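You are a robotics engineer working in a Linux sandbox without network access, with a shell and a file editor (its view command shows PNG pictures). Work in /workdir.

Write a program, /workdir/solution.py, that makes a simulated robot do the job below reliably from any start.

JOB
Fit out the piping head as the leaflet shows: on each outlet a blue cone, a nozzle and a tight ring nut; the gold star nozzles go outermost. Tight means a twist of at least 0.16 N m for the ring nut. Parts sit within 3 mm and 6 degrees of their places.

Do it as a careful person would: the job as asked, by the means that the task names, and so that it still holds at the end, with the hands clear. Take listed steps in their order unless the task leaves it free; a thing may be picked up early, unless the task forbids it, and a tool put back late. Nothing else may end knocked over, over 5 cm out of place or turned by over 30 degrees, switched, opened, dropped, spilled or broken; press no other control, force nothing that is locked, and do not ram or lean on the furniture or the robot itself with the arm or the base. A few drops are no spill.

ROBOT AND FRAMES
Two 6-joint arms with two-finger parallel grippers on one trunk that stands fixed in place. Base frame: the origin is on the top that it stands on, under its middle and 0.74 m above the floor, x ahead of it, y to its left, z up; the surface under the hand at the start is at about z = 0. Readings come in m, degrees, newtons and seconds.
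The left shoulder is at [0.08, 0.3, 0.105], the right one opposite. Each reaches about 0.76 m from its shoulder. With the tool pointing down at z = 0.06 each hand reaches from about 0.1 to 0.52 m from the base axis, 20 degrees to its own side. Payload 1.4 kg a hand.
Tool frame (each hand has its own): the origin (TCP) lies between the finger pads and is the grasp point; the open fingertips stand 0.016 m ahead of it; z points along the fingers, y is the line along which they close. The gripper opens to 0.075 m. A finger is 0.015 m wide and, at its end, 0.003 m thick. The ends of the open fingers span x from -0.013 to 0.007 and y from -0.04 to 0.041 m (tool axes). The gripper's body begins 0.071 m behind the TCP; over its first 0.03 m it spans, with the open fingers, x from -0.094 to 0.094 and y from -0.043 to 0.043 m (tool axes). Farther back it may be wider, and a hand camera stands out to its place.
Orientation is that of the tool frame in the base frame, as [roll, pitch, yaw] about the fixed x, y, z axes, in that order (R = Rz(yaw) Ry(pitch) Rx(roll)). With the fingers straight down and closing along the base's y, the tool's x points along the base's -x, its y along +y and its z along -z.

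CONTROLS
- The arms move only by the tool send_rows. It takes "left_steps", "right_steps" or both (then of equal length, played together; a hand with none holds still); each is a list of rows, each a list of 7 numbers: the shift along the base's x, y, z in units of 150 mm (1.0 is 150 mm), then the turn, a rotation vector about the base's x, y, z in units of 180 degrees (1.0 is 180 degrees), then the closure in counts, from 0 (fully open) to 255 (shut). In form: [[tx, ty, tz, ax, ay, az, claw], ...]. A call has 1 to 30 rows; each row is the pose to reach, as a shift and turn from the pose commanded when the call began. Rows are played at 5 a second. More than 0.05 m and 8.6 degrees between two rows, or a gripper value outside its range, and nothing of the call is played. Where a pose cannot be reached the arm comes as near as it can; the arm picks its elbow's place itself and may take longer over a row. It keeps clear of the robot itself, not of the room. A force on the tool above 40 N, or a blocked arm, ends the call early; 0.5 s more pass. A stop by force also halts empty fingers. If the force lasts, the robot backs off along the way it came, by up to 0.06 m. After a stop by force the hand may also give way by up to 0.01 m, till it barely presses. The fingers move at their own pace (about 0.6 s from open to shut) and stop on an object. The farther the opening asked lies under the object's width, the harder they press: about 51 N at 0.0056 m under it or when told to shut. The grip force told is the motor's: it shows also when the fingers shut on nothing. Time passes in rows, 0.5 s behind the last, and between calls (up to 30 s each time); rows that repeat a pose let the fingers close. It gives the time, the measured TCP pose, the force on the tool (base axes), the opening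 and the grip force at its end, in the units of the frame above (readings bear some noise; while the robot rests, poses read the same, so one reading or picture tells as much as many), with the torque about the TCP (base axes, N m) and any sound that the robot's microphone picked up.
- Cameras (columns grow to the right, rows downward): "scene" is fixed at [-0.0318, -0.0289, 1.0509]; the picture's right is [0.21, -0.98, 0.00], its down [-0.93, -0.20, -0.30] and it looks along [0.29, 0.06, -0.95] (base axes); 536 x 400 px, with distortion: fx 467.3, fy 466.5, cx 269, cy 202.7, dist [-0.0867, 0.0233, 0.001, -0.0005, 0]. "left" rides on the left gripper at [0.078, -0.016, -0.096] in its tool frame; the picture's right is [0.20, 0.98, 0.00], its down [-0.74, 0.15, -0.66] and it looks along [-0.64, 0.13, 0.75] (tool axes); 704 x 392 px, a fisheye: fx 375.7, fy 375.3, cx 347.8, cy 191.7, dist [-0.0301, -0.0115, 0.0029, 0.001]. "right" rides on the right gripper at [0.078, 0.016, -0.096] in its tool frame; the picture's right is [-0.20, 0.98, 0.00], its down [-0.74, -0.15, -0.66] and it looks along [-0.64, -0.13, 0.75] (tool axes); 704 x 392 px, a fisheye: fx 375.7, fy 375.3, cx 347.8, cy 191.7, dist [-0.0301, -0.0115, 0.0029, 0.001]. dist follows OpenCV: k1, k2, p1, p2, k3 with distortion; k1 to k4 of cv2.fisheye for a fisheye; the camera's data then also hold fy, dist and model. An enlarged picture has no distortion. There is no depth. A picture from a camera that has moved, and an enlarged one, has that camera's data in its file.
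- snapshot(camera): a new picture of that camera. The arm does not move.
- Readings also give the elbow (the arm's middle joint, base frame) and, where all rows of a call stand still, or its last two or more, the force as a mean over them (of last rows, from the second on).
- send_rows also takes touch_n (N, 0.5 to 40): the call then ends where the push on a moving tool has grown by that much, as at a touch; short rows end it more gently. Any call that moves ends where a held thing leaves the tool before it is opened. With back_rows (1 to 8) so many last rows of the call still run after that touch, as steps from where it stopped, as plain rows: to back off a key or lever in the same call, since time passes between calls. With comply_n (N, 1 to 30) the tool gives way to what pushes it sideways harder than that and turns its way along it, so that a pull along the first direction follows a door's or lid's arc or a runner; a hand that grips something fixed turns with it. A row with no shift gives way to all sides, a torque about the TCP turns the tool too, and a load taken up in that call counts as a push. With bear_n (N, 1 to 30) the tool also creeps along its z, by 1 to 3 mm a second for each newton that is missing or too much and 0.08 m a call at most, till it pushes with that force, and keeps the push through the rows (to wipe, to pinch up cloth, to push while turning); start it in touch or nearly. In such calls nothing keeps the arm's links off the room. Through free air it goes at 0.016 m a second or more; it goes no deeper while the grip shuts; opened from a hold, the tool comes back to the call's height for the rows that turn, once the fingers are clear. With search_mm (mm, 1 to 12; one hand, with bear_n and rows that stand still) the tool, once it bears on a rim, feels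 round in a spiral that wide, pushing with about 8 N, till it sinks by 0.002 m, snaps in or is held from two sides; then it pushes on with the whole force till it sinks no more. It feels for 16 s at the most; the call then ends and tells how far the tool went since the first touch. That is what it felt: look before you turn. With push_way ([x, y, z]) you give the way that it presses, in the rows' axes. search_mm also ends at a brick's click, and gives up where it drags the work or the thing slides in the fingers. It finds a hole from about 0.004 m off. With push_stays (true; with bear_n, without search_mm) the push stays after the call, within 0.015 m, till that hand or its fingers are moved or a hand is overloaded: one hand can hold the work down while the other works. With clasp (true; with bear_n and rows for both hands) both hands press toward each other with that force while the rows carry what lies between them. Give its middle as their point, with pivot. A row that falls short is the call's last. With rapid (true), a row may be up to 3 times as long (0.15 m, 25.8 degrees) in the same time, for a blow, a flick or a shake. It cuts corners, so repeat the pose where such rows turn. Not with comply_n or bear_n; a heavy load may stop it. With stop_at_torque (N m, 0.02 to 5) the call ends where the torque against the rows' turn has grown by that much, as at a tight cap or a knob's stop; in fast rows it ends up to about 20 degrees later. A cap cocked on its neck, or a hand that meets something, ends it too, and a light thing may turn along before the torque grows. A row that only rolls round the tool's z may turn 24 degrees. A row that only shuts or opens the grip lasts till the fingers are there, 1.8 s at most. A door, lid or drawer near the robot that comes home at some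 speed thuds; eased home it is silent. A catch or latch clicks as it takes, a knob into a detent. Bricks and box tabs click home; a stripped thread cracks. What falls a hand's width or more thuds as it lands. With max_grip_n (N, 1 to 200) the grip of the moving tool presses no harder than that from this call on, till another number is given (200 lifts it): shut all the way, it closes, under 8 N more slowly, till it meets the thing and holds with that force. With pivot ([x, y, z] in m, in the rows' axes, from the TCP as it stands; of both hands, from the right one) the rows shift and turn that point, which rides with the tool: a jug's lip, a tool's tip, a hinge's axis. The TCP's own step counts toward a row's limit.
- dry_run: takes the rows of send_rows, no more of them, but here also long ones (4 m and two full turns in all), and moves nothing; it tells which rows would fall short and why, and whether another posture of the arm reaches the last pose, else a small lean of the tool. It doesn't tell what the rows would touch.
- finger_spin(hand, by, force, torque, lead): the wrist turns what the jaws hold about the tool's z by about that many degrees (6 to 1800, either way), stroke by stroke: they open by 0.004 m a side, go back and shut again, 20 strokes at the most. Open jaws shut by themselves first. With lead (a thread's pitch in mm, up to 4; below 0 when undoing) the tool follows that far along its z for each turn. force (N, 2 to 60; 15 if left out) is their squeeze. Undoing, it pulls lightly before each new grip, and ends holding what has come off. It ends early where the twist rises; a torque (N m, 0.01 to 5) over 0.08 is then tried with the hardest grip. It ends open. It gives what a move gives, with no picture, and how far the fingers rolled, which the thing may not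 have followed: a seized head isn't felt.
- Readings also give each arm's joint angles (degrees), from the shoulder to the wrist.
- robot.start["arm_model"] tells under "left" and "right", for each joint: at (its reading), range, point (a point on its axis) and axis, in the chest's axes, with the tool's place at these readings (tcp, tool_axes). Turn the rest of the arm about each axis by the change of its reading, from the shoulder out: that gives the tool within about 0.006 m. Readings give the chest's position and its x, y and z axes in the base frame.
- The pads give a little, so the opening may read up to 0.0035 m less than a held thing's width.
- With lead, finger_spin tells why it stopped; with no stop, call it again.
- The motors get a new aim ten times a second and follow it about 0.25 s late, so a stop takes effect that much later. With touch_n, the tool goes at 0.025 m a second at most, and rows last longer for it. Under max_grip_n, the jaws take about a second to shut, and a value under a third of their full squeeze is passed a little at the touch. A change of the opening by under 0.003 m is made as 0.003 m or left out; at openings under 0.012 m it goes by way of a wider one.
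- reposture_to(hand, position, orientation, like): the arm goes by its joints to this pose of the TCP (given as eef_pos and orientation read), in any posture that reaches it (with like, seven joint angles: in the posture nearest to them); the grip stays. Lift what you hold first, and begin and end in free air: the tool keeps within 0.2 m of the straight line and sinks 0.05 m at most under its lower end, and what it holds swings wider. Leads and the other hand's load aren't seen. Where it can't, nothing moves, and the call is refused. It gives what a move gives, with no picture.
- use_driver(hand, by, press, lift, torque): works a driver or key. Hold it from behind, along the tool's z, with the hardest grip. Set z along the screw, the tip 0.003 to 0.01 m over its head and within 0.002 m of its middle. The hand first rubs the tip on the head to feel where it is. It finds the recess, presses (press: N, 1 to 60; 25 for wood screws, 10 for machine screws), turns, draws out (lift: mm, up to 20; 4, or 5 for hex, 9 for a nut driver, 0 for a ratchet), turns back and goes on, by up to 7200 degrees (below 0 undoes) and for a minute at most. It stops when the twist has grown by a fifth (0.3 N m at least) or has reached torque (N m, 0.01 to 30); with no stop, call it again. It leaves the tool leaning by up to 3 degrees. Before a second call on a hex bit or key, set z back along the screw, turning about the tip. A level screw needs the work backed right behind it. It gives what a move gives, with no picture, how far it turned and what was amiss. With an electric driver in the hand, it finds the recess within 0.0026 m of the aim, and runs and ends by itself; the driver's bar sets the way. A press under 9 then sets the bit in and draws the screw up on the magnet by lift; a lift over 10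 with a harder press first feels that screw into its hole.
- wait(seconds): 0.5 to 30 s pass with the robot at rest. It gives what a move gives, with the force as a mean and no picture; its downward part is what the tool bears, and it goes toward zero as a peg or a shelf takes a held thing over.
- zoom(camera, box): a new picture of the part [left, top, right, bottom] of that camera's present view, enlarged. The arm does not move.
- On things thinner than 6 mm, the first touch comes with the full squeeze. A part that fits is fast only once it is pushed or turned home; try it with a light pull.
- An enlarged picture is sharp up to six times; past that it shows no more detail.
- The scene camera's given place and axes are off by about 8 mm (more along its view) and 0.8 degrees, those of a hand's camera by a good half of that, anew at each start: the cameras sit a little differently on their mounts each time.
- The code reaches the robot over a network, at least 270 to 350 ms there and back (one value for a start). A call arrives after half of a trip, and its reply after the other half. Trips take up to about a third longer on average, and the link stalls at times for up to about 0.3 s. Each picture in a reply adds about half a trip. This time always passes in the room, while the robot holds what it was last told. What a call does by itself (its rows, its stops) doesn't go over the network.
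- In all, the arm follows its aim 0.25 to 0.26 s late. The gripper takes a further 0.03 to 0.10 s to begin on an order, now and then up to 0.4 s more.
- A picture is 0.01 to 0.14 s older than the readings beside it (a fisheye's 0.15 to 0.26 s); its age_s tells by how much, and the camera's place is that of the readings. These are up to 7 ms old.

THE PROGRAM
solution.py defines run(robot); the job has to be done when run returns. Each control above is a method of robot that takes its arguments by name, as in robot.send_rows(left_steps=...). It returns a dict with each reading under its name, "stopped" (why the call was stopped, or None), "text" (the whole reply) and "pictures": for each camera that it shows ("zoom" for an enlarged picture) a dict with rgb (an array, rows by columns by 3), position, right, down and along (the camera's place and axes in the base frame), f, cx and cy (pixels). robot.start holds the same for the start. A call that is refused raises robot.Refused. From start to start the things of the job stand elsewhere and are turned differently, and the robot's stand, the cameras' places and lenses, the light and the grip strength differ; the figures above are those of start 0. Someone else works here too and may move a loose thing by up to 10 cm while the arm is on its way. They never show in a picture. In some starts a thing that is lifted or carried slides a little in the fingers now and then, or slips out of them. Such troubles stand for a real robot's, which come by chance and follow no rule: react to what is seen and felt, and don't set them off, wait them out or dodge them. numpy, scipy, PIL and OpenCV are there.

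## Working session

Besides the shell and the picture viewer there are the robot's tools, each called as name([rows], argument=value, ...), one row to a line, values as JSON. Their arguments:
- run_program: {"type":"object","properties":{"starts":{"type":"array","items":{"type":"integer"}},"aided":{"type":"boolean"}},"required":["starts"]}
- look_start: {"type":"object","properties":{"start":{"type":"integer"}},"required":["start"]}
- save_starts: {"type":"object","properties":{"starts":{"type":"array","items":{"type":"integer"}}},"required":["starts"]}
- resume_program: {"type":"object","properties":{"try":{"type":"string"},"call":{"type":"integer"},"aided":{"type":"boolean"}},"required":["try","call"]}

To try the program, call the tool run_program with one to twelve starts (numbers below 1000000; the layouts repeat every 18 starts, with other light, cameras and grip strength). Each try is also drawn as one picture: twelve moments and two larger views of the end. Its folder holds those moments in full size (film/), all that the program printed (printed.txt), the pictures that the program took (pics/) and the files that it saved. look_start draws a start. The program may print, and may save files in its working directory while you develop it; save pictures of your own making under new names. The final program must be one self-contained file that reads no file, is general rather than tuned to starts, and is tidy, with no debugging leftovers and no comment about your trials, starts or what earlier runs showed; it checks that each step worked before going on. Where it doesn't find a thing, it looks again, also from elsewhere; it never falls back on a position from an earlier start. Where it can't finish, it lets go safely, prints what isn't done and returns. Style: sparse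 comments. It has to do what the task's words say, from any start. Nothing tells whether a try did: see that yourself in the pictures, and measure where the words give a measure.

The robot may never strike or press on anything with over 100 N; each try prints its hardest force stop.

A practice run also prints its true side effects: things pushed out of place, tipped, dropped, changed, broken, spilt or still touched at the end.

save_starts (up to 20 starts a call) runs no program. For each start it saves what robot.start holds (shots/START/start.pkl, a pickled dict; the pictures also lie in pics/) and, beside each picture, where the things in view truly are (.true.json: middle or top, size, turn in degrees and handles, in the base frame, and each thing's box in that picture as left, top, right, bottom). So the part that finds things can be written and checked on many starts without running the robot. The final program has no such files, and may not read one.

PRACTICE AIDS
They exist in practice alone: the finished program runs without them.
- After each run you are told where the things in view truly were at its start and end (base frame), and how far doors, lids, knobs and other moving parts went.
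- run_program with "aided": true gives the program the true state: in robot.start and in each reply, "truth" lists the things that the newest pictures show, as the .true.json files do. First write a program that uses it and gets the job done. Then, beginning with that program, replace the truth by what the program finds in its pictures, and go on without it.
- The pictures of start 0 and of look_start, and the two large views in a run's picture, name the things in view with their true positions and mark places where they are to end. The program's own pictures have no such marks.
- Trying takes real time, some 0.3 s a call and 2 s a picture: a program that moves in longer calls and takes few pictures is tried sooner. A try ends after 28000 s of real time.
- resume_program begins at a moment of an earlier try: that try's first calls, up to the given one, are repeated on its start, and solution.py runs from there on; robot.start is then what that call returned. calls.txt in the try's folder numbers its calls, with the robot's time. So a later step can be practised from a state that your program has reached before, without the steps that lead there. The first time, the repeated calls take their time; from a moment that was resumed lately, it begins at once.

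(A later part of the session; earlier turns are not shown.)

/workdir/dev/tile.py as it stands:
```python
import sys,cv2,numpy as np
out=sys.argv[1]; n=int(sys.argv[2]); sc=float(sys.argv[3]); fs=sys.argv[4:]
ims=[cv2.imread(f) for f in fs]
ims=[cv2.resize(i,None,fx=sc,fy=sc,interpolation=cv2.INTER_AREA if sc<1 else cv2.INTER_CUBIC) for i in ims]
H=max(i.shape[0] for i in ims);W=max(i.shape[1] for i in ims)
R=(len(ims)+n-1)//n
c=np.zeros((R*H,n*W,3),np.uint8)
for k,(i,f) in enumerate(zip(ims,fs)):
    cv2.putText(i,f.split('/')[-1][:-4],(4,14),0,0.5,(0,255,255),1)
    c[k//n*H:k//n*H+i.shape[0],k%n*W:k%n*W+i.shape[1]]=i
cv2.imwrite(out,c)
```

run_program(starts=[1018,1020,1021,1022,1023,1024,1025,1036,1054,1029,1028,1033])

```text
start 1018: the program ran to its end; ended at 1414 s after 832 calls; force stops 0; side effects: none; picture: runs/031_start1018/film.png
truly, at the start (base frame, m): piping head middle [0.184, 0.049, 0.036], turned 82.0 degrees; blue cone middle [0.221, 0.27, 0.027], turned -45.0 degrees; star nozzle middle [0.37, 0.097, 0.035], turned 104.0 degrees; blue cone middle [0.176, 0.387, 0.027], turned 162.0 degrees; plain nozzle middle [0.321, 0.114, 0.035], turned 91.0 degrees; blue cone middle [0.293, 0.018, 0.027], turned -158.0 degrees; plain nozzle middle [0.385, -0.14, 0.035], turned 102.0 degrees; blue cone middle [0.258, -0.261, 0.027], turned -69.0 degrees; star nozzle middle [0.462, 0.272, 0.035], turned 104.0 degrees; ring nut middle [0.313, 0.389, 0.021], turned -22.0 degrees; ring nut middle [0.323, 0.267, 0.021], turned -134.0 degrees; ring nut middle [0.313, -0.099, 0.021], turned -107.0 degrees; ring nut middle [0.422, -0.235, 0.021], turned -21.0 degrees; nozzle board middle [0.326, 0.071, 0.011], turned -88.0 degrees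; piping head leaflet middle [0.614, 0.065, 0.133], turned -92.0 degrees
truly, at the end (base frame, m): piping head middle [0.183, 0.05, 0.036], turned 82.0 degrees; plain nozzle middle [0.189, 0.084, 0.086], turned 62.0 degrees; plain nozzle middle [0.179, 0.015, 0.086], turned 155.0 degrees; star nozzle middle [0.198, 0.153, 0.086], turned 51.0 degrees; ring nut middle [0.199, 0.154, 0.06], turned -77.0 degrees; ring nut middle [0.189, 0.084, 0.06], turned 157.0 degrees; ring nut middle [0.178, 0.015, 0.06], turned -92.0 degrees
Setback: a nut is not where it was seen
All four outlets are fitted and their nuts are tight.

start 1020: the program ran to its end; ended at 1348 s after 817 calls; force stops 0; side effects: none; picture: runs/031_start1020/film.png
truly, at the start (base frame, m): piping head middle [0.249, -0.019, 0.036], turned -87.0 degrees; blue cone middle [0.238, 0.296, 0.027], turned 60.0 degrees; star nozzle middle [0.441, 0.105, 0.035], turned -44.0 degrees; blue cone middle [0.156, -0.012, 0.015], turned -164.0 degrees; plain nozzle middle [0.429, -0.082, 0.035], turned -139.0 degrees; blue cone middle [0.278, -0.256, 0.027], turned 158.0 degrees; plain nozzle middle [0.377, 0.045, 0.035], turned -151.0 degrees; blue cone middle [0.264, -0.322, 0.027], turned -66.0 degrees; star nozzle middle [0.384, -0.008, 0.035], turned -32.0 degrees; ring nut middle [0.357, 0.315, 0.021], turned 79.0 degrees; ring nut middle [0.373, 0.136, 0.021], turned -176.0 degrees; ring nut middle [0.458, -0.142, 0.021], turned -4.0 degrees; ring nut middle [0.38, -0.39, 0.021], turned -39.0 degrees; piping head leaflet middle [0.622, -0.077, 0.133], turned -90.0 degrees; nozzle board middle [0.324, -0.015, 0.011], turned -87.0 degrees
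truly, at the end (base frame, m): piping head middle [0.25, -0.019, 0.036], turned -87.0 degrees; star nozzle middle [0.245, 0.086, 0.086], turned -76.0 degrees; plain nozzle middle [0.252, -0.054, 0.086], turned -130.0 degrees; plain nozzle middle [0.249, 0.016, 0.086], turned -138.0 degrees; star nozzle middle [0.255, -0.124, 0.086], turned -34.0 degrees; ring nut middle [0.245, 0.086, 0.06], turned -29.0 degrees; ring nut middle [0.248, 0.016, 0.06], turned 132.0 degrees; ring nut middle [0.251, -0.054, 0.06], turned 61.0 degrees; ring nut middle [0.255, -0.124, 0.06], turned -1.0 degrees
Setback: the right arm stopped: stopped in row 2 (right hand): the held thing left the tool; the commanded pose is now the measured one
All four outlets are fitted and their nuts are tight.

start 1021: the program ran to its end; ended at 1586 s after 910 calls; force stops 0; side effects: none; picture: runs/031_start1021/film.png
truly, at the start (base frame, m): piping head middle [0.263, 0.073, 0.036], turned -90.0 degrees; blue cone middle [0.287, 0.419, 0.027], turned 91.0 degrees; star nozzle middle [0.48, 0.285, 0.035], turned 68.0 degrees; blue cone middle [0.228, 0.404, 0.027], turned -117.0 degrees; plain nozzle middle [0.383, -0.089, 0.035], turned -63.0 degrees; blue cone middle [0.173, -0.104, 0.015], turned 98.0 degrees; plain nozzle middle [0.43, 0.274, 0.035], turned -5.0 degrees; blue cone middle [0.254, -0.279, 0.027], turned -152.0 degrees; star nozzle middle [0.478, -0.06, 0.035], turned -106.0 degrees; ring nut middle [0.462, 0.373, 0.021], turned 131.0 degrees; ring nut middle [0.345, 0.283, 0.021], turned -127.0 degrees; ring nut middle [0.349, 0.117, 0.021], turned 168.0 degrees; ring nut middle [0.364, -0.306, 0.021], turned -28.0 degrees; piping head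 leaflet middle [0.624, 0.026, 0.133], turned -90.0 degrees; nozzle board middle [0.338, 0.073, 0.011], turned -90.0 degrees
truly, at the end (base frame, m): piping head middle [0.263, 0.074, 0.036], turned -90.0 degrees; star nozzle middle [0.263, 0.178, 0.086], turned 86.0 degrees; plain nozzle middle [0.263, 0.039, 0.086], turned -51.0 degrees; plain nozzle middle [0.263, 0.109, 0.086], turned -30.0 degrees; star nozzle middle [0.262, -0.031, 0.086], turned -75.0 degrees; ring nut middle [0.263, 0.109, 0.06], turned 35.0 degrees; ring nut middle [0.264, 0.179, 0.06], turned -155.0 degrees; ring nut middle [0.263, 0.039, 0.06], turned 127.0 degrees; ring nut middle [0.262, -0.031, 0.06], turned 60.0 degrees
Setback: no way to grasp a star was found
All four outlets are fitted and their nuts are tight.

start 1022: the program ran to its end; ended at 1653 s after 937 calls; force stops 0; side effects: none; picture: runs/031_start1022/film.png
truly, at the start (base frame, m): piping head middle [0.21, -0.02, 0.036], turned -90.0 degrees; star nozzle middle [0.345, -0.142, 0.035], turned 172.0 degrees; blue cone middle [0.087, 0.072, 0.013], turned -103.0 degrees; plain nozzle middle [0.402, -0.014, 0.035], turned -41.0 degrees; blue cone middle [0.2, -0.309, 0.027], turned 37.0 degrees; plain nozzle middle [0.38, 0.094, 0.035], turned 122.0 degrees; blue cone middle [0.111, -0.152, 0.015], turned 166.0 degrees; star nozzle middle [0.299, -0.203, 0.035], turned -35.0 degrees; ring nut middle [0.28, 0.286, 0.021], turned -139.0 degrees; ring nut middle [0.415, 0.172, 0.021], turned -154.0 degrees; ring nut middle [0.369, -0.24, 0.021], turned -111.0 degrees; ring nut middle [0.3, -0.402, 0.021], turned -159.0 degrees; piping head leaflet middle [0.56, -0.053, 0.133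], turned -90.0 degrees; nozzle board middle [0.285, -0.02, 0.011], turned -90.0 degrees
truly, at the end (base frame, m): piping head middle [0.211, -0.019, 0.036], turned -90.0 degrees; star nozzle middle [0.212, 0.086, 0.086], turned -145.0 degrees; plain nozzle middle [0.211, -0.054, 0.086], turned -15.0 degrees; plain nozzle middle [0.211, 0.015, 0.086], turned 86.0 degrees; star nozzle middle [0.21, -0.124, 0.086], turned -9.0 degrees; ring nut middle [0.211, 0.086, 0.06], turned 155.0 degrees; ring nut middle [0.211, -0.054, 0.06], turned 151.0 degrees; ring nut middle [0.211, 0.016, 0.06], turned -69.0 degrees; ring nut middle [0.211, -0.124, 0.06], turned -79.0 degrees
Setback: a nut is not where it was seen
Setback: no way to grasp a nut was found
All four outlets are fitted and their nuts are tight.

start 1023: the program ran to its end; ended at 1539 s after 899 calls; force stops 0; side effects: none; picture: runs/031_start1023/film.png
truly, at the start (base frame, m): piping head middle [0.26, -0.02, 0.036], turned -90.0 degrees; blue cone middle [0.168, 0.25, 0.015], turned -69.0 degrees; star nozzle middle [0.481, -0.135, 0.035], turned -54.0 degrees; blue cone middle [0.144, 0.034, 0.013], turned -142.0 degrees; plain nozzle middle [0.475, -0.073, 0.035], turned 8.0 degrees; blue cone middle [0.262, -0.263, 0.027], turned -123.0 degrees; plain nozzle middle [0.414, -0.174, 0.035], turned 74.0 degrees; blue cone middle [0.138, -0.106, 0.013], turned -154.0 degrees; star nozzle middle [0.387, 0.073, 0.035], turned -55.0 degrees; ring nut middle [0.371, 0.317, 0.021], turned -177.0 degrees; ring nut middle [0.454, 0.015, 0.021], turned 17.0 degrees; ring nut middle [0.351, -0.174, 0.021], turned 147.0 degrees; ring nut middle [0.406, -0.327, 0.021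], turned -86.0 degrees; nozzle board middle [0.335, -0.02, 0.011], turned -90.0 degrees; piping head leaflet middle [0.62, -0.04, 0.133], turned -91.0 degrees
truly, at the end (base frame, m): piping head middle [0.26, -0.02, 0.036], turned -90.0 degrees; star nozzle middle [0.259, -0.124, 0.086], turned -34.0 degrees; plain nozzle middle [0.259, 0.015, 0.086], turned 40.0 degrees; plain nozzle middle [0.26, -0.055, 0.086], turned 103.0 degrees; star nozzle middle [0.26, 0.085, 0.086], turned -69.0 degrees; ring nut middle [0.26, 0.085, 0.06], turned 134.0 degrees; ring nut middle [0.26, 0.015, 0.06], turned -32.0 degrees; ring nut middle [0.26, -0.055, 0.06], turned -178.0 degrees; ring nut middle [0.259, -0.125, 0.06], turned -18.0 degrees
Setback: a nut is not where it was seen
All four outlets are fitted and their nuts are tight.

start 1024: the program ran to its end; ended at 1329 s after 778 calls; force stops 0; side effects: none; picture: runs/031_start1024/film.png
truly, at the start (base frame, m): piping head middle [0.208, -0.079, 0.036], turned 51.0 degrees; blue cone middle [0.25, 0.327, 0.027], turned 99.0 degrees; star nozzle middle [0.437, -0.028, 0.035], turned -177.0 degrees; blue cone middle [0.203, 0.179, 0.027], turned 35.0 degrees; plain nozzle middle [0.41, -0.167, 0.035], turned 85.0 degrees; blue cone middle [0.27, -0.262, 0.027], turned -88.0 degrees; plain nozzle middle [0.461, 0.051, 0.035], turned -119.0 degrees; blue cone middle [0.283, -0.405, 0.027], turned 71.0 degrees; star nozzle middle [0.385, -0.039, 0.035], turned 5.0 degrees; ring nut middle [0.423, 0.306, 0.021], turned 100.0 degrees; ring nut middle [0.406, 0.128, 0.021], turned -163.0 degrees; ring nut middle [0.397, -0.236, 0.021], turned -167.0 degrees; ring nut middle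 [0.36, -0.392, 0.021], turned 40.0 degrees; nozzle board middle [0.326, -0.044, 0.011], turned -88.0 degrees; piping head leaflet middle [0.605, -0.011, 0.133], turned -90.0 degrees
truly, at the end (base frame, m): piping head middle [0.208, -0.078, 0.036], turned 51.0 degrees; star nozzle middle [0.275, 0.003, 0.086], turned -151.0 degrees; plain nozzle middle [0.186, -0.106, 0.086], turned 124.0 degrees; plain nozzle middle [0.23, -0.052, 0.086], turned -151.0 degrees; star nozzle middle [0.141, -0.16, 0.086], turned 13.0 degrees; ring nut middle [0.23, -0.051, 0.06], turned 7.0 degrees; ring nut middle [0.274, 0.003, 0.06], turned 148.0 degrees; ring nut middle [0.186, -0.106, 0.06], turned -119.0 degrees; ring nut middle [0.141, -0.16, 0.06], turned 93.0 degrees
All four outlets are fitted and their nuts are tight.

start 1025: the program ran to its end; ended at 2110 s after 1411 calls; force stops 0; side effects: none; picture: runs/031_start1025/film.png
truly, at the start (base frame, m): piping head middle [0.184, -0.202, 0.035], turned -91.0 degrees; blue cone middle [0.21, 0.168, 0.027], turned -150.0 degrees; star nozzle middle [0.388, 0.113, 0.035], turned 93.0 degrees; blue cone middle [0.223, 0.279, 0.027], turned -33.0 degrees; plain nozzle middle [0.475, -0.24, 0.035], turned 92.0 degrees; blue cone middle [0.274, -0.134, 0.027], turned -111.0 degrees; plain nozzle middle [0.462, 0.082, 0.035], turned 93.0 degrees; blue cone middle [0.304, -0.271, 0.027], turned 114.0 degrees; star nozzle middle [0.336, -0.071, 0.035], turned -176.0 degrees; ring nut middle [0.343, 0.295, 0.021], turned 111.0 degrees; ring nut middle [0.33, 0.027, 0.021], turned 15.0 degrees; ring nut middle [0.465, -0.13, 0.021], turned -99.0 degrees; ring nut middle [0.411, -0.359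, 0.021], turned -55.0 degrees; nozzle board middle [0.343, -0.066, 0.011], turned -90.0 degrees; piping head leaflet middle [0.616, -0.002, 0.133], turned -90.0 degrees
truly, at the end (base frame, m): piping head middle [0.177, -0.202, 0.033], turned -90.0 degrees; star nozzle middle [0.165, -0.097, 0.081], turned 100.0 degrees; plain nozzle middle [0.165, -0.237, 0.081], turned 77.0 degrees; plain nozzle middle [0.165, -0.167, 0.081], turned -7.0 degrees; blue cone middle [0.17, -0.307, 0.06], turned 60.0 degrees; star nozzle middle [0.165, -0.307, 0.081], turned 90.0 degrees; ring nut middle [0.172, -0.167, 0.056], turned -7.0 degrees; ring nut middle [0.172, -0.097, 0.056], turned -14.0 degrees; ring nut middle [0.172, -0.237, 0.056], turned -109.0 degrees; ring nut middle [0.171, -0.307, 0.056], turned 91.0 degrees
Setback: the right hand cannot get a nut onto an outlet with this grip
All four outlets are fitted and their nuts are tight.

start 1036: the program ran to its end; ended at 1698 s after 981 calls; force stops 0; side effects: none; picture: runs/031_start1036/film.png
truly, at the start (base frame, m): piping head middle [0.184, 0.049, 0.036], turned 82.0 degrees; blue cone middle [0.221, 0.27, 0.027], turned -45.0 degrees; star nozzle middle [0.37, 0.097, 0.035], turned 104.0 degrees; blue cone middle [0.176, 0.387, 0.027], turned 162.0 degrees; plain nozzle middle [0.321, 0.114, 0.035], turned 91.0 degrees; blue cone middle [0.293, 0.018, 0.027], turned -158.0 degrees; plain nozzle middle [0.385, -0.14, 0.035], turned 102.0 degrees; blue cone middle [0.258, -0.261, 0.027], turned -69.0 degrees; star nozzle middle [0.462, 0.272, 0.035], turned 104.0 degrees; ring nut middle [0.313, 0.389, 0.021], turned -22.0 degrees; ring nut middle [0.323, 0.267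, 0.021], turned -134.0 degrees; ring nut middle [0.313, -0.099, 0.021], turned -107.0 degrees; ring nut middle [0.422, -0.235, 0.021], turned -21.0 degrees; nozzle board middle [0.326, 0.071, 0.011], turned -88.0 degrees; piping head leaflet middle [0.614, 0.065, 0.133], turned -92.0 degrees
truly, at the end (base frame, m): piping head middle [0.184, 0.05, 0.036], turned 82.0 degrees; star nozzle middle [0.169, -0.053, 0.086], turned -143.0 degrees; plain nozzle middle [0.189, 0.085, 0.086], turned 45.0 degrees; plain nozzle middle [0.18, 0.016, 0.086], turned 110.0 degrees; star nozzle middle [0.2, 0.154, 0.086], turned 49.0 degrees; ring nut middle [0.199, 0.154, 0.06], turned -82.0 degrees; ring nut middle [0.189, 0.085, 0.06], turned 145.0 degrees; ring nut middle [0.179, 0.016, 0.06], turned -128.0 degrees; ring nut middle [0.169, -0.053, 0.06], turned 85.0 degrees
Setback: a cone is not where it was seen
Setback: a star no longer sits on its outlet
All four outlets are fitted and their nuts are tight.

start 1054: the program ran to its end; ended at 1371 s after 827 calls; force stops 0; side effects: none; picture: runs/031_start1054/film.png
truly, at the start (base frame, m): piping head middle [0.184, 0.049, 0.036], turned 82.0 degrees; blue cone middle [0.221, 0.27, 0.027], turned -45.0 degrees; star nozzle middle [0.37, 0.097, 0.035], turned 104.0 degrees; blue cone middle [0.176, 0.387, 0.027], turned 162.0 degrees; plain nozzle middle [0.321, 0.114, 0.035], turned 91.0 degrees; blue cone middle [0.293, 0.018, 0.027], turned -158.0 degrees; plain nozzle middle [0.385, -0.14, 0.035], turned 102.0 degrees; blue cone middle [0.258, -0.261, 0.027], turned -69.0 degrees; star nozzle middle [0.462, 0.272, 0.035], turned 104.0 degrees; ring nut middle [0.313,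 0.389, 0.021], turned -22.0 degrees; ring nut middle [0.323, 0.267, 0.021], turned -134.0 degrees; ring nut middle [0.313, -0.099, 0.021], turned -107.0 degrees; ring nut middle [0.422, -0.235, 0.021], turned -21.0 degrees; nozzle board middle [0.326, 0.071, 0.011], turned -88.0 degrees; piping head leaflet middle [0.614, 0.065, 0.133], turned -92.0 degrees
truly, at the end (base frame, m): piping head middle [0.184, 0.05, 0.036], turned 81.0 degrees; star nozzle middle [0.168, -0.054, 0.086], turned 59.0 degrees; plain nozzle middle [0.189, 0.084, 0.086], turned 56.0 degrees; plain nozzle middle [0.179, 0.015, 0.086], turned 145.0 degrees; star nozzle middle [0.2, 0.154, 0.086], turned 79.0 degrees; ring nut middle [0.199, 0.154, 0.06], turned -81.0 degrees; ring nut middle [0.189, 0.084, 0.06], turned 129.0 degrees; ring nut middle [0.179, 0.015, 0.06], turned -74.0 degrees; ring nut middle [0.168, -0.054, 0.06], turned 56.0 degrees
Setback: a cone is not where it was seen
All four outlets are fitted and their nuts are tight.

start 1029: the program ran to its end; ended at 1413 s after 851 calls; force stops 0; side effects: none; picture: runs/031_start1029/film.png
truly, at the start (base frame, m): piping head middle [0.201, 0.056, 0.036], turned -91.0 degrees; blue cone middle [0.186, 0.421, 0.027], turned -169.0 degrees; star nozzle middle [0.404, 0.227, 0.035], turned -45.0 degrees; blue cone middle [0.13, 0.16, 0.027], turned -175.0 degrees; plain nozzle middle [0.377, -0.108, 0.035], turned -176.0 degrees; blue cone middle [0.215, -0.281, 0.027], turned 95.0 degrees; plain nozzle middle [0.323, 0.047, 0.035], turned 45.0 degrees; blue cone middle [0.103, -0.127, 0.015], turned 54.0 degrees; star nozzle middle [0.419, 0.145, 0.035], turned -32.0 degrees; ring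 nut middle [0.349, 0.413, 0.021], turned 101.0 degrees; ring nut middle [0.339, 0.244, 0.021], turned 76.0 degrees; ring nut middle [0.418, -0.039, 0.021], turned 84.0 degrees; ring nut middle [0.33, -0.292, 0.021], turned -64.0 degrees; nozzle board middle [0.276, 0.055, 0.011], turned -91.0 degrees; piping head leaflet middle [0.565, 0.03, 0.133], turned -90.0 degrees
truly, at the end (base frame, m): piping head middle [0.2, 0.057, 0.036], turned -91.0 degrees; star nozzle middle [0.201, 0.162, 0.086], turned -43.0 degrees; plain nozzle middle [0.199, 0.022, 0.086], turned -130.0 degrees; plain nozzle middle [0.201, 0.091, 0.086], turned 30.0 degrees; star nozzle middle [0.199, -0.048, 0.086], turned -43.0 degrees; ring nut middle [0.202, 0.162, 0.06], turned -14.0 degrees; ring nut middle [0.201, 0.092, 0.06], turned -1.0 degrees; ring nut middle [0.2, 0.022, 0.06], turned 164.0 degrees; ring nut middle [0.199, -0.048, 0.06], turned 61.0 degrees
Setback: a cone is not where it was seen
All four outlets are fitted and their nuts are tight.

start 1028: the program ran to its end; ended at 3682 s after 1561 calls; force stops 1, the hardest at 40 N; side effects: none; picture: runs/031_start1028/film.png
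truly, at the start (base frame, m): piping head middle [0.144, 0.057, 0.036], turned 89.0 degrees; blue cone middle [0.19, 0.318, 0.027], turned -21.0 degrees; star nozzle middle [0.389, 0.112, 0.035], turned -119.0 degrees; blue cone middle [0.217, 0.057, 0.027], turned 170.0 degrees; plain nozzle middle [0.321, -0.122, 0.035], turned 25.0 degrees; blue cone middle [0.198, -0.269, 0.027], turned 148.0 degrees; plain nozzle middle [0.373, -0.06, 0.035], turned 37.0 degrees; blue cone middle [0.24, -0.029, 0.027], turned -8.0 degrees; star nozzle middle [0.411, -0.118, 0.035], turned 167.0 degrees; ring nut middle [0.302, 0.351, 0.021], turned -147.0 degrees; ring nut middle [0.37, 0.172, 0.021], turned -178.0 degrees; ring nut middle [0.361, 0.023, 0.021], turned -15.0 degrees; ring nut middle [0.405, -0.347, 0.021], turned 48.0 degrees; nozzle board middle [0.286, -0.029, 0.011], turned -91.0 degrees; piping head leaflet middle [0.563, -0.026, 0.133], turned -88.0 degrees
truly, at the end (base frame, m): piping head middle [0.145, 0.057, 0.036], turned 89.0 degrees; star nozzle middle [0.146, 0.162, 0.086], turned -137.0 degrees; blue cone middle [0.308, 0.079, 0.026], turned 157.0 degrees; plain nozzle middle [0.143, 0.022, 0.086], turned 59.0 degrees; plain nozzle middle [0.302, -0.038, 0.023], turned -148.0 degrees; star nozzle middle [0.143, -0.049, 0.086], turned -176.0 degrees; ring nut middle [0.146, 0.162, 0.06], turned 132.0 degrees; ring nut middle [0.144, 0.022, 0.06], turned 120.0 degrees; ring nut middle [0.143, -0.048, 0.06], turned 60.0 degrees; ring nut middle [0.405, -0.347, 0.021], turned 48.0 degrees
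Setback: the right arm stopped: stopped in row 6 (right hand): the held thing left the tool; the commanded pose is now the measured one
Setback: a plain is not where it was seen
Setback: a plain is not where it was seen
Setback: a plain is not where it was seen
Setback: a plain is not where it was seen
Setback: a plain is not where it was seen
Setback: the left hand missed the plain
Setback: a plain lies otherwise than it seemed
Setback: a plain lies otherwise than it seemed
Setback: a plain lies otherwise than it seemed
Setback: a plain lies otherwise than it seemed
Setback: a plain lies otherwise than it seemed
Setback: a plain lies otherwise than it seemed
Setback: a plain lies otherwise than it seemed
Setback: a plain lies otherwise than it seemed
Setback: the left arm stopped: stopped in row 3 (left hand): the force on the tool passed its limit at 40 N (the readings are from after the stop); the commanded pose is now the measured one
Setback: no way to grasp a plain was found
Setback: a plain is not where it was seen
Setback: no way to grasp a plain was found
Setback: the right arm stopped: stopped in row 2 (right hand): the held thing left the tool; the commanded pose is now the measured one
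Setback: a plain is not where it was seen
Setback: a plain is not where it was seen
Setback: a plain is not where it was seen
Setback: no way to grasp a plain was found
Setback: a plain is not where it was seen
Setback: a plain is not where it was seen
Setback: a plain is not where it was seen
Not done: outlet 2 from the left lacks: plain nozzle, ring nut

start 1033: the program ran to its end; ended at 1815 s after 1156 calls; force stops 0; side effects: none; picture: runs/031_start1033/film.png
truly, at the start (base frame, m): piping head middle [0.172, -0.04, 0.035], turned -113.0 degrees; blue cone middle [0.221, 0.291, 0.027], turned 42.0 degrees; star nozzle middle [0.343, -0.155, 0.035], turned -144.0 degrees; blue cone middle [0.189, 0.223, 0.027], turned -55.0 degrees; plain nozzle middle [0.378, -0.212, 0.035], turned -11.0 degrees; blue cone middle [0.267, -0.244, 0.027], turned -90.0 degrees; plain nozzle middle [0.466, 0.17, 0.035], turned 47.0 degrees; blue cone middle [0.298, -0.317, 0.027], turned 134.0 degrees; star nozzle middle [0.33, 0.164, 0.035], turned 12.0 degrees; ring nut middle [0.396, 0.347, 0.021], turned 69.0 degrees; ring nut middle [0.469, 0.084, 0.021], turned -12.0 degrees; ring nut middle [0.352, 0.018, 0.021], turned 0.0 degrees; ring nut middle [0.444, -0.313, 0.021], turned -129.0 degrees; nozzle board middle [0.334, -0.029, 0.011], turned -90.0 degrees; piping head leaflet middle [0.613, -0.015, 0.133], turned -90.0 degrees
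truly, at the end (base frame, m): piping head middle [0.168, -0.039, 0.034], turned -112.0 degrees; star nozzle middle [0.123, -0.136, 0.079], turned -114.0 degrees; plain nozzle middle [0.149, -0.07, 0.082], turned 26.0 degrees; plain nozzle middle [0.175, -0.007, 0.085], turned 10.0 degrees; star nozzle middle [0.201, 0.058, 0.088], turned -14.0 degrees; ring nut middle [0.205, 0.058, 0.062], turned -45.0 degrees; ring nut middle [0.126, -0.136, 0.054], turned -77.0 degrees; ring nut middle [0.178, -0.007, 0.06], turned -58.0 degrees; ring nut middle [0.152, -0.071, 0.057], turned -61.0 degrees
Setback: a nut did not come tight
All four outlets are fitted and their nuts are tight.
```

```bash
cd /workdir; rm -rf /tmp/src_031; cp -r src /tmp/src_031; ls runs/031_start1028/pics/*.png | sed 's/.*\///;s/.png//' | sort -n | sed 's/_zoom/z/;s/_left/L/;s/_right/R/' | tail -n +4 | tr '\n' ' '
```

```text
005L 009L 013L 017L 021L 024L 028L 034R 038R 041R 045R 049R 052R 056R 064L 065z 068z 079z 084z 089z 100z 106L 107z 111z 120z 125z 129z 145z 151L 152z 155z 165z 170z 174z 186z 193R 194z 198z 208z 213z 216z 230z 233z 246z 251R 252z 256z 265z 270z 274z 283z 290L 291z 296z 306z 310z 315z 329z 336R 337z 341z 349z 354z 361z 374z 379R 380z 383z 390z 400L 405R 408R 412L 415L 419L 423R 426R 434L 435z 441R 445R 448R 455R 456z 463L 467R 470R 476L 483L 484z 498R 499z 506R 507z 513R 519L 520z 523z 541R 542z 550L 551z 564R 565z 577R 578z 589R 590z 603L 604z 616R 617z 630L 631z 649R 653R 657L 661R 664R 668L 671L 674L 678L 682L 685L 688L 691L 694L 697L 701R 704R 708R 711R 714R 717R 721L 724L 727L 730L 733L 739L 742L 747R 751R 755L 758L 761L 765L 768L 772L 775L 783R 784z 791L 794L 799R 804L 810L 816R 819R 824R 825z 829z 841R 844R 849L 853R 856R 859R 863L 866L 872R 873z 880L 883L 887R 894L 895z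 904L 910L 911z 921R 926R 929R 934L 939R 942R 946R 949R 953L 956L 960R 963R 966R 969R 972R 975R 978R 982L 985L 989L 992L 995L 999R 1002R 1005R 1008R 1011R 1014R 1017R 1021L 1026L 1027z 1032L 1035L 1038L 1042L 1045L 1048L 1051L 1054L 1057L 1060L 1063L 1066L 1069L 1072L 1075L 1078L 1081L 1085R 1088R 1091R 1094R 1099L 1102L 1105L 1108L 1111L 1114L 1117L 1120L 1123L 1127R 1132R 1133z 1138R 1141R 1144R 1147R 1151R 1154R 1157R 1160R 1163R 1166R 1169R 1174R 1175z 1180R 1183R 1186R 1189R 1192R 1195R 1198R 1201R 1204R 1208R 1211R 1214R 1217R 1220R 1223R 1226R 1229R 1232R 1236L 1239L 1242L 1245L 1248L 1251L 1254L 1257L 1260L 1264R 1268R 1271R 1274R 1277R 1280R 1283R 1286R 1291R 1292z 1295z 1304z 1308z 1315z 1323z 1331z 1341z 1349z 1360z 1369z 1378z 1389z 1418L 1419z 1422z 1431z 1435z 1442z 1449z 1459z 1468z 1478z 1488z 1497z 1508z 1524L 1525z 1531z 1540z 1544z 1551z 1563z 1571z 1581z 1589z 1597z 1605z 1615z 1624z 
```

View /workdir/runs/031_start1028/film.png

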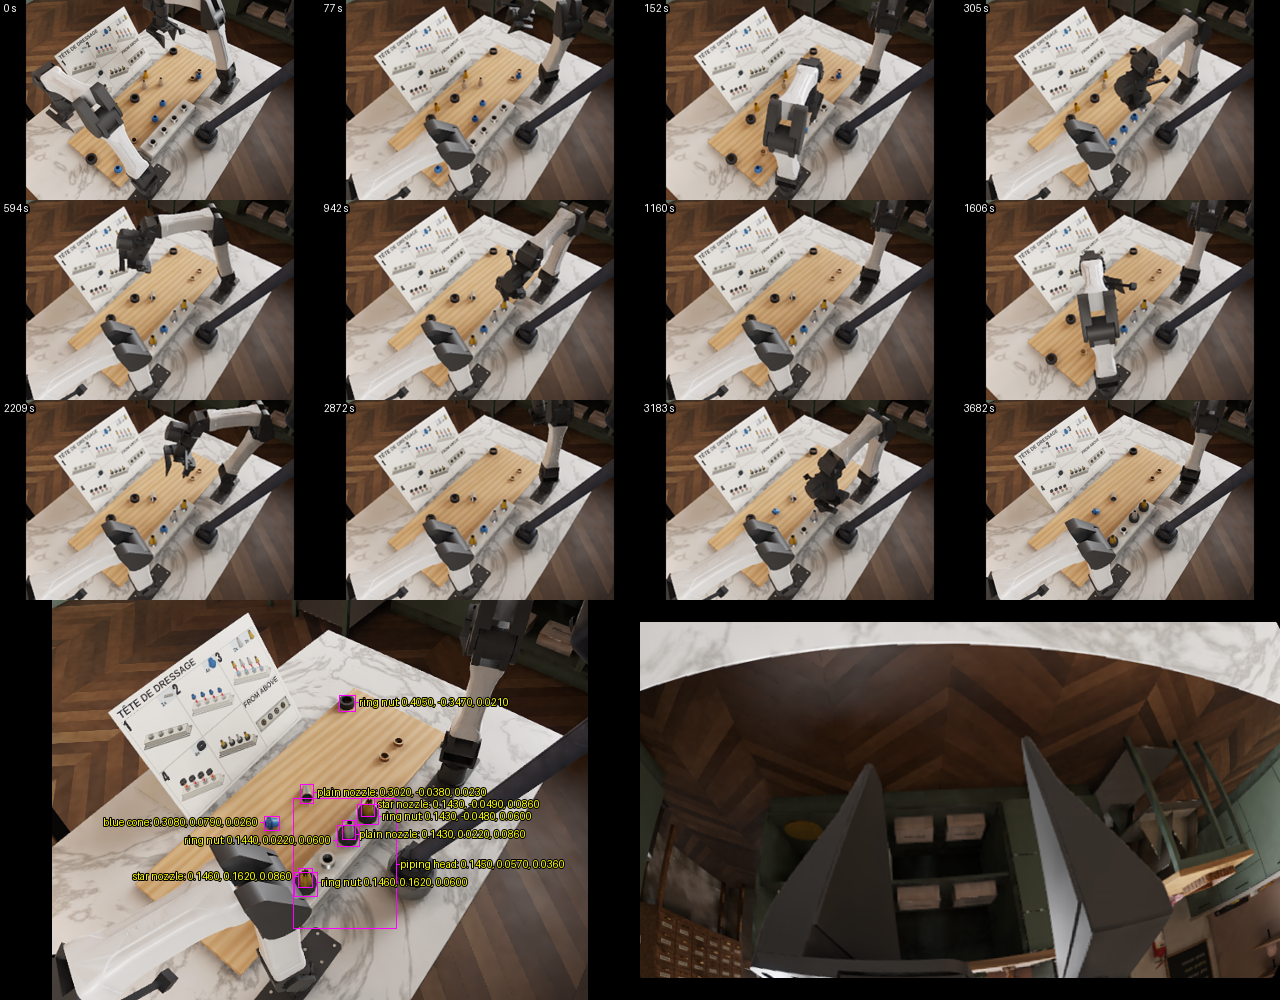

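```bash
cd /workdir/runs/031_start1028/pics && python3 ../../../dev/tile.py /tmp/t.png 7 0.25 $(for n in 390 435 456 484 499 507 520 523 542 551 565 578 590 604 617 631 784 825 829 873 895 911 1027 1133 1175; do echo ${n}_zoom.png; done)
```

```text
(no output)
```

View /tmp/t.png

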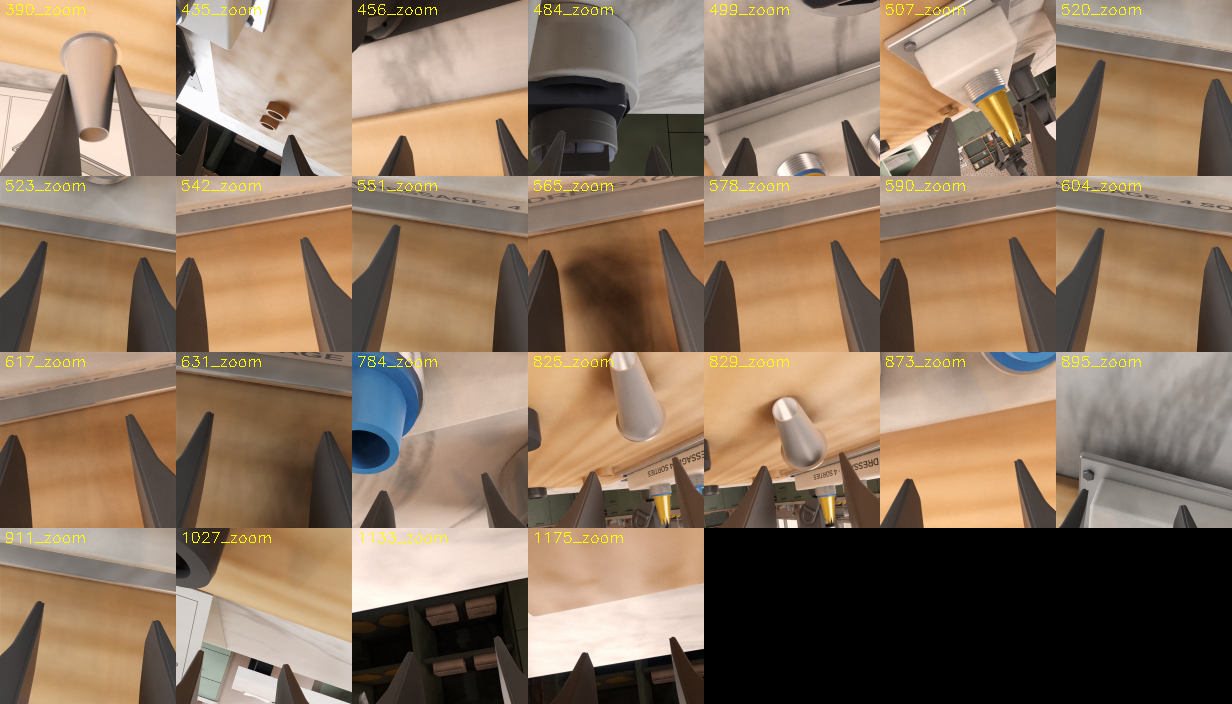

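save_starts(starts=[1028])

```text
shots/1028: start.pkl, pics/000_scene.true.json, pics/000_right.true.json, pics/000_left.true.json
```

```bash
cd /workdir; sed -n 118,345p src/b_vision.py; sed -n 165,192p src/a_geom.py
```

```text
    @property
    def pixels(self):
        return SHAPES[self.kind].radius * self.view.scale(self.middle)


def match(view, shape, guess, reach, depth, covers=(), count=1):
    """Slides and scales the part's outline over the picture; gives the best scores, each with its place."""
    middle = guess.at(shape.middle)
    scale = view.scale(middle)
    shrink = max(1, int(round(scale * 0.9 * MM)))
    _, pixels, normals, _ = view.outline(shape, guess, covers, 3 * MM)
    if len(pixels) < 12:
        return []
    field = view.level(shrink)[1]
    centre = view.project(middle)[0]
    origin = np.round((centre + 0.5) / shrink - 0.5)
    span = int(reach * scale / shrink) + 1
    half = int(np.abs(pixels - centre).max() * (1 + depth) / shrink) + span + 3
    patch = cv2.warpAffine(field, np.c_[np.eye(2), half - origin], (2 * half + 1,) * 2, flags=cv2.INTER_NEAREST)
    windows = np.lib.stride_tricks.sliding_window_view(patch, (2 * span + 1,) * 2, axis=(0, 1))
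    doubled = np.c_[normals[:, 0] ** 2 - normals[:, 1] ** 2, 2 * normals.prod(1)].astype(np.float32)
    sizes = 1 + np.arange(-depth, depth + 0.01, 0.04)
    scores = []
    for size in sizes:
        u, v = np.round((pixels - centre) * size / shrink + half - span).astype(int).T
        scores.append(np.tensordot(doubled, windows[v, u], 2) / len(u))
    score, size = np.max(scores, axis=0), sizes[np.argmax(scores, axis=0)]
    peaks = np.argwhere(score >= cv2.dilate(score, np.ones((3, 3))))
    found = []
    for row, column in peaks[np.argsort(-score[tuple(peaks.T)])[:count]]:
        ray = view.rays((origin + [column - span, row - span] + 0.5) * shrink - 0.5)[0]
        shift = view.eye + ray * norm(middle - view.eye) / size[row, column] - middle
        found.append((float(score[row, column]), Place(guess.foot + shift, guess.axis)))
    return found


def edge_peaks(image, pixels, normals, span, keep=4):
    """The strongest edges along each normal: their offsets, and strengths from 0 to 1."""
    steps = np.arange(-span - 2, span + 3)
    lanes = [pixels[:, None] + side * normals[:, None, ::-1] * [-1, 1] + steps[:, None] * normals[:, None]
             for side in (-1.2, 0, 1.2)]
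    a, b, c = (cv2.remap(image, lane.astype(np.float32), None, cv2.INTER_CUBIC, borderMode=cv2.BORDER_REPLICATE)
               for lane in lanes)
    profile = (a + b + c) / 3
    slope = norm(profile[:, 2:] - profile[:, :-2], axis=2) / 2
    before, here, after = slope[:, :-2], slope[:, 1:-1], slope[:, 2:]
    sideways = norm(c - a, axis=2)[:, 2:-2] / 2.4
    floor = 1.2 + profile.mean(2)[:, 2:-2] / 60
    strength = here ** 2 / (here ** 2 + floor ** 2 + 4 * sideways ** 2) * ((here >= before) & (here > after))
    offset = steps[2:-2] + np.clip(0.5 * (before - after) / (before - 2 * here + after - 1e-6), -0.5, 0.5)
    top = np.argsort(-strength, axis=1)[:, :keep]
    return np.take_along_axis(offset, top, 1), np.take_along_axis(strength, top, 1)


def refine(view, kind, place, covers=(), lean=6 * DEG, fixed_depth=False, likely_axis=None):
    """Pulls the part's outline onto the picture's edges, from many starts at once."""
    shape = SHAPES[kind]
    rng = np.random.default_rng(0)
    likely_axis = place.axis if likely_axis is None else likely_axis
    for starts, reach, spacing, coarse in ((32, 3.0, 2.0, 0.3), (16, 1.2, 1.2, 0.12), (1, 0.4, 0.7, 0.05)):
        middle = place.at(shape.middle)
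        shrink = max(1, int(view.scale(middle) * coarse * MM))
        per_mm = view.scale(middle) * MM / shrink
        points, pixels, normals, share = view.outline(shape, place, covers, max(spacing, 1.5 / per_mm) * MM)
        if len(points) < 15:
            return None
        span = max(2, int(reach * per_mm))
        offsets, strengths = edge_peaks(view.level(shrink)[0], (pixels + 0.5) / shrink - 0.5, normals, span)

        # One unit of each of the five moves shifts the outline by about a millimetre.
        sight = middle - view.eye
        shifts = np.array([*across(unit(sight)), sight / shape.radius]) * MM
        turns = np.array(across(place.axis)) * 4 * DEG
        moves = [*shifts, *(cross(t, points - middle) for t in turns)]
        J = np.array([((view.project(points + 0.01 * m) - pixels) * normals).sum(1) for m in moves]).T * 100 / shrink
        stiffness = np.diag([0.01, 0.01, 1e5 if fixed_depth else 0.05] + [2 * (4 * DEG / lean) ** 2] * 2)
        rest = np.r_[0, 0, 0, turns @ cross(place.axis, likely_axis) / (4 * DEG) ** 2]
        x = rng.normal(0, reach / 3.5, (starts, 5)) * (np.arange(starts) > 0)[:, None]
        outer = (J[:, :, None] * J[:, None]).reshape(-1, 25)
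        for sigma in np.geomspace(max(0.7, reach * per_mm / 4), 0.6, 10):
            miss = offsets - (x @ J.T)[..., None]
            weights = strengths * np.exp(-0.5 * (miss / sigma) ** 2)
            support = weights.max(2)
            weights /= weights.sum(2, keepdims=True) + 0.25
            H = (weights.sum(2) @ outer).reshape(-1, 5, 5) + stiffness
            x = x + np.linalg.solve(H, ((weights * miss).sum(2) @ J + (rest - x) @ stiffness)[..., None])[..., 0]
        best = np.argmax(support.sum(1) - ((x - rest) ** 2) @ np.diag(stiffness))
        axis = turn(x[best, 3:] @ turns) @ place.axis
        place = Place(middle + x[best, :3] @ shifts - shape.middle * axis, axis)
    return Fit(view, kind, place, float(support[0].mean()), share)


def appearance(fit):
    """The colours of the part's wall, of its bore's mouth and of what lies around it."""
    shape, place, view = SHAPES[fit.kind], fit.place, fit.view
    toward = unit(place.split(view.eye)[0])
    t = np.linspace(-1.2, 1.2, 9)[:, None]
    front = np.cos(t) * toward + np.sin(t) * cross(place.axis, toward)
    i = shape.limbs[-1]
    wall = np.vstack([place.at(np.interp(s, (0, 1), shape.z[i:i + 2])) + np.interp(s, (0, 1), shape.r[i:i + 2])
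                      * 0.93 * front for s in (0.3, 0.5, 0.7, 0.9)])
    sight = unit(fit.middle - view.eye)
    mouth, around = circle(place.at(shape.height), sight, 1.5 * MM), circle(fit.middle, sight, 32 * MM)
    return [view.colour(points) for points in (wall, mouth, around)]


def is_blue(rgb):
    return (rgb[..., 2] > 1.35 * rgb[..., 0] + 8) & (rgb[..., 2] > 1.08 * rgb[..., 1])


def is_gold(rgb):
    return (rgb[..., 2] * rgb[..., 0] < 0.62 * rgb[..., 1] ** 2) & (rgb[..., 0] > np.maximum(rgb[..., 1], 60))


def looks_right(fit, expected=False):
    """Whether the colours suit the part. Metal mirrors its surroundings, so less is asked of an expected nozzle."""
    wall, mouth, around = appearance(fit)
    if fit.kind == "cone":
        return bool(is_blue(wall) or is_blue(fit.view.colour(circle(fit.place.at(13 * MM), fit.place.axis, 13 * MM))))
    if fit.kind == "nut":
        return bool(wall.max() < 0.5 * around.max() and wall.max() < 1.9 * wall.min() + 10)
    if expected and fit.quality > 0.5:
        return not is_blue(wall)
    if fit.kind == "star":
        return bool(is_gold(wall))
    hollow = fit.place.axis[2] < 0.5 or not mouth.max() > 0.7 * around.max()
    return bool(hollow and not is_blue(wall) and not is_gold(wall) and wall.max() > 0.3 * around.max())


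def ranked(matches):
    return sorted(matches, key=lambda found: -found[0])


def best_of(fits):
    return max(filter(None, fits), key=lambda fit: fit.quality, default=None)


def track(view, kind, guess, reach=8 * MM, depth=0.08, covers=(), lean=6 * DEG):
    """Measures a part that is known to be about there."""
    def polish(places):
        return [refine(view, kind, place, covers, lean, depth == 0, guess.axis) for place in places]

    fit = best_of(polish([guess, *(place for _, place in match(view, SHAPES[kind], guess, reach, depth, covers, 4))]))
    return fit and best_of([fit, *polish(fit.place.raised(by) for by in (-1.5 * MM, 1.5 * MM))])


def search(view, kind, middle, axes, reach=10 * MM, depth=0.12):
    """Measures a part whose axis may be any of the given ones."""
    shape = SHAPES[kind]
    guesses = [Place(middle - shape.middle * axis, axis) for axis in axes]
    rough = ranked(found for guess in guesses for found in match(view, shape, guess, reach, depth))
    fits = [refine(view, kind, place, lean=15 * DEG) for score, place in rough[:5] if score > 0.25]
    return best_of(fit for fit in fits if fit and looks_right(fit))


def fallen_axes(kind):
    axes = []
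    for tilt in np.radians(REST_TILTS[kind]):
        for t in np.linspace(0, 2 * np.pi, max(1, int(22 * np.sin(tilt))), endpoint=False):
            axes.append(np.array([np.sin(tilt) * np.cos(t), np.sin(tilt) * np.sin(t), np.cos(tilt)]))
    return axes


def on_bench(points):
    return (points[..., 0] > -0.05) & (points[..., 0] < 0.6) & (np.abs(points[..., 1]) < 0.7)


def blobs(view, mask, height, smallest, largest):
    """The middles of the mask's patches that have this area in square mm, at the given height."""
    _, _, stats, centres = cv2.connectedComponentsWithStats(mask.astype(np.uint8))
    if len(stats) < 2:
        return []
    points = view.onto(centres[1:], height)
    areas = stats[1:, cv2.CC_STAT_AREA] * (norm(points - view.eye, axis=1) / view.focal[0] / MM) ** 2
    return points[(areas > smallest) & (areas < largest) & (stats[1:, cv2.CC_STAT_AREA] > 7) & on_bench(points)]


def detect(view, kinds=tuple(SHAPES), rise=0.0):
    """All parts that can be made out in a view, at about this height over the board."""
    rgb = cv2.GaussianBlur(view.rgb.astype(np.float32), (0, 0), 0.7)
    free = np.ones(rgb.shape[:2], bool)
    if view.fingers:
        grid = np.mgrid[2:view.size[1]:4, 2:view.size[0]:4]
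        hidden = view.fingers.hide(view.eye, view.eye + 0.4 * view.rays(grid[::-1].reshape(2, -1).T))
        hidden = cv2.dilate(hidden.reshape(grid.shape[1:]).astype(np.uint8), np.ones((2, 2)))
        free = cv2.resize(hidden, tuple(view.size), interpolation=cv2.INTER_NEAREST) == 0
    value = rgb.max(2)
    blue = is_blue(rgb) & free
    bright = cv2.blur(cv2.morphologyEx(value, cv2.MORPH_CLOSE, np.ones((45, 45))), (15, 15))
    holes = (value < 0.5 * bright) & free & ~blue
    black = (value < 0.47 * np.percentile(value[free], 70)) & free & ~blue
    seeds = {"cone": (blue, 22, 150, 1800, 0), "star": (is_gold(rgb) & free, 28, 120, 1800, 0),
             "nut": (black, 21, 500, 3800, 0), "plain": (holes, 57, 15, 160, 22.5),
             "outlet": (holes, 60, 60, 520, 6.5), "holder": (holes, 22, 60, 480, 5)}
    fits = []
    for kind in kinds:
        mask, height, smallest, largest, drop = seeds[kind]
        for point in blobs(view, mask, height * MM + rise, smallest, largest):
            middle = point - drop * MM * UP
            if view.scale(middle) < 0.75 / MM:
                continue
            fit = search(view, kind, middle, [UP], reach=(4 if drop else 12) * MM)
            if not drop and (fit is None or fit.quality < 0.55):
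                fallen = search(view, kind, middle, fallen_axes(kind))
                if fallen and (fit is None or fallen.quality > fit.quality + 0.05):
                    fit = fallen
            if fit and fit.quality > 0.3 and fit.share > 0.6:
                fits.append(fit)
    kept = []
    for fit in sorted(fits, key=lambda f: -f.quality):
        if all(norm(view.project(fit.middle) - view.project(k.middle)) > 0.8 * k.pixels for k in kept):
            kept.append(fit)
    return kept


def scan(view, kind):
    """Looks for a fallen part by its outline alone, all over the near ground."""
    shape = SHAPES[kind]
    x, y = np.mgrid[-0.3:0.3:0.05, -0.3:0.3:0.05].reshape(2, -1)
    middles = np.c_[x + view.eye[0], y + view.eye[1], np.full(x.size, 18 * MM)]
    middles = middles[view.shows(middles) & on_bench(middles) & (norm(middles - view.eye, axis=1) < 0.36)]
    rough = []
    for middle in middles:
        guesses = [Place(middle - shape.middle * axis, axis) for axis in fallen_axes(kind)]
        rough += ranked(found for guess in guesses for found in match(view, shape, guess, 27 * MM, 0))[:1]
    fits = [search(view, kind, place.at(shape.middle), fallen_axes(kind)) for _, place in ranked(rough)[:6]]
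    return [fit for fit in fits if fit and fit.quality > 0.5 and fit.share > 0.6]
                s = (np.arange(n)[:, None] + 0.5) / n
                for sign in (1, -1):
                    out = c * u + sign * np.sqrt(1 - c * c) * v
                    points.append(place.foot + (self.z[i] + s * dz) * place.axis + (self.r[i] + s * dr) * out)
                    tangents.append(np.tile(unit(dz * place.axis + dr * out), (n, 1)))
        points, tangents = np.vstack(points), np.vstack(tangents)
        seen = ~self.hides(place, eye, points)
        return points[seen], tangents[seen]

    def rest_height(self, tilt):
        """How high the middle stands over the ground at this tilt."""
        return -np.min((self.z - self.middle) * np.cos(tilt) - self.r * np.sin(tilt))


SHAPES = {
    "cone": Shape([(6.75, 0, 1), (7.8, 0, 1), (9, 2, 0), (9, 10, 0), (15, 10, 1), (15, 13, 1), (11.6, 13, 1),
                   (9, 29, 1), (6.75, 29, 1), (6.75, 0, 0)], [1, 2, 4, 6]),
    "plain": Shape([(12.4, 0, 1), (15, 0, 1), (15, 1.5, 1), (13.05, 1.5, 1), (6, 45, 1), (5.3, 45, 1),
                    (12.4, 0, 0)], [3]),
    "star": Shape([(12.4, 0, 1), (15, 0, 1), (15, 1.5, 1), (13.05, 1.5, 1), (8.53, 33, 1), (7.3, 45, 0),
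                   (0, 45, 0), (12.4, 0, 0)], [3]),
    "nut": Shape([(17.5, 0, 1), (21.8, 0, 1), (21.8, 14, 0), (22, 14, 1), (21, 18, 1), (13.76, 18, 1),
                  (13.76, 15.2, 1), (17.5, 15.2, 0), (17.5, 0, 0)], [1]),
    "outlet": Shape([(17, -13, 1), (17, -2, 0), (16.2, -1.9, 0), (16.2, 0, 1), (10.54, 0, 1), (10.54, -13, 0)], [0]),
    "holder": Shape([(13.5, 0, 1), (13.5, 10.5, 1), (10, 10.5, 1), (10, 0, 0)], [0]),
}
REST_TILTS = {"cone": (110, 55, 180), "plain": (101,), "star": (100,), "nut": (180, 25, 90)}
# The height of each part's foot over its outlet's top, once it is home.
```

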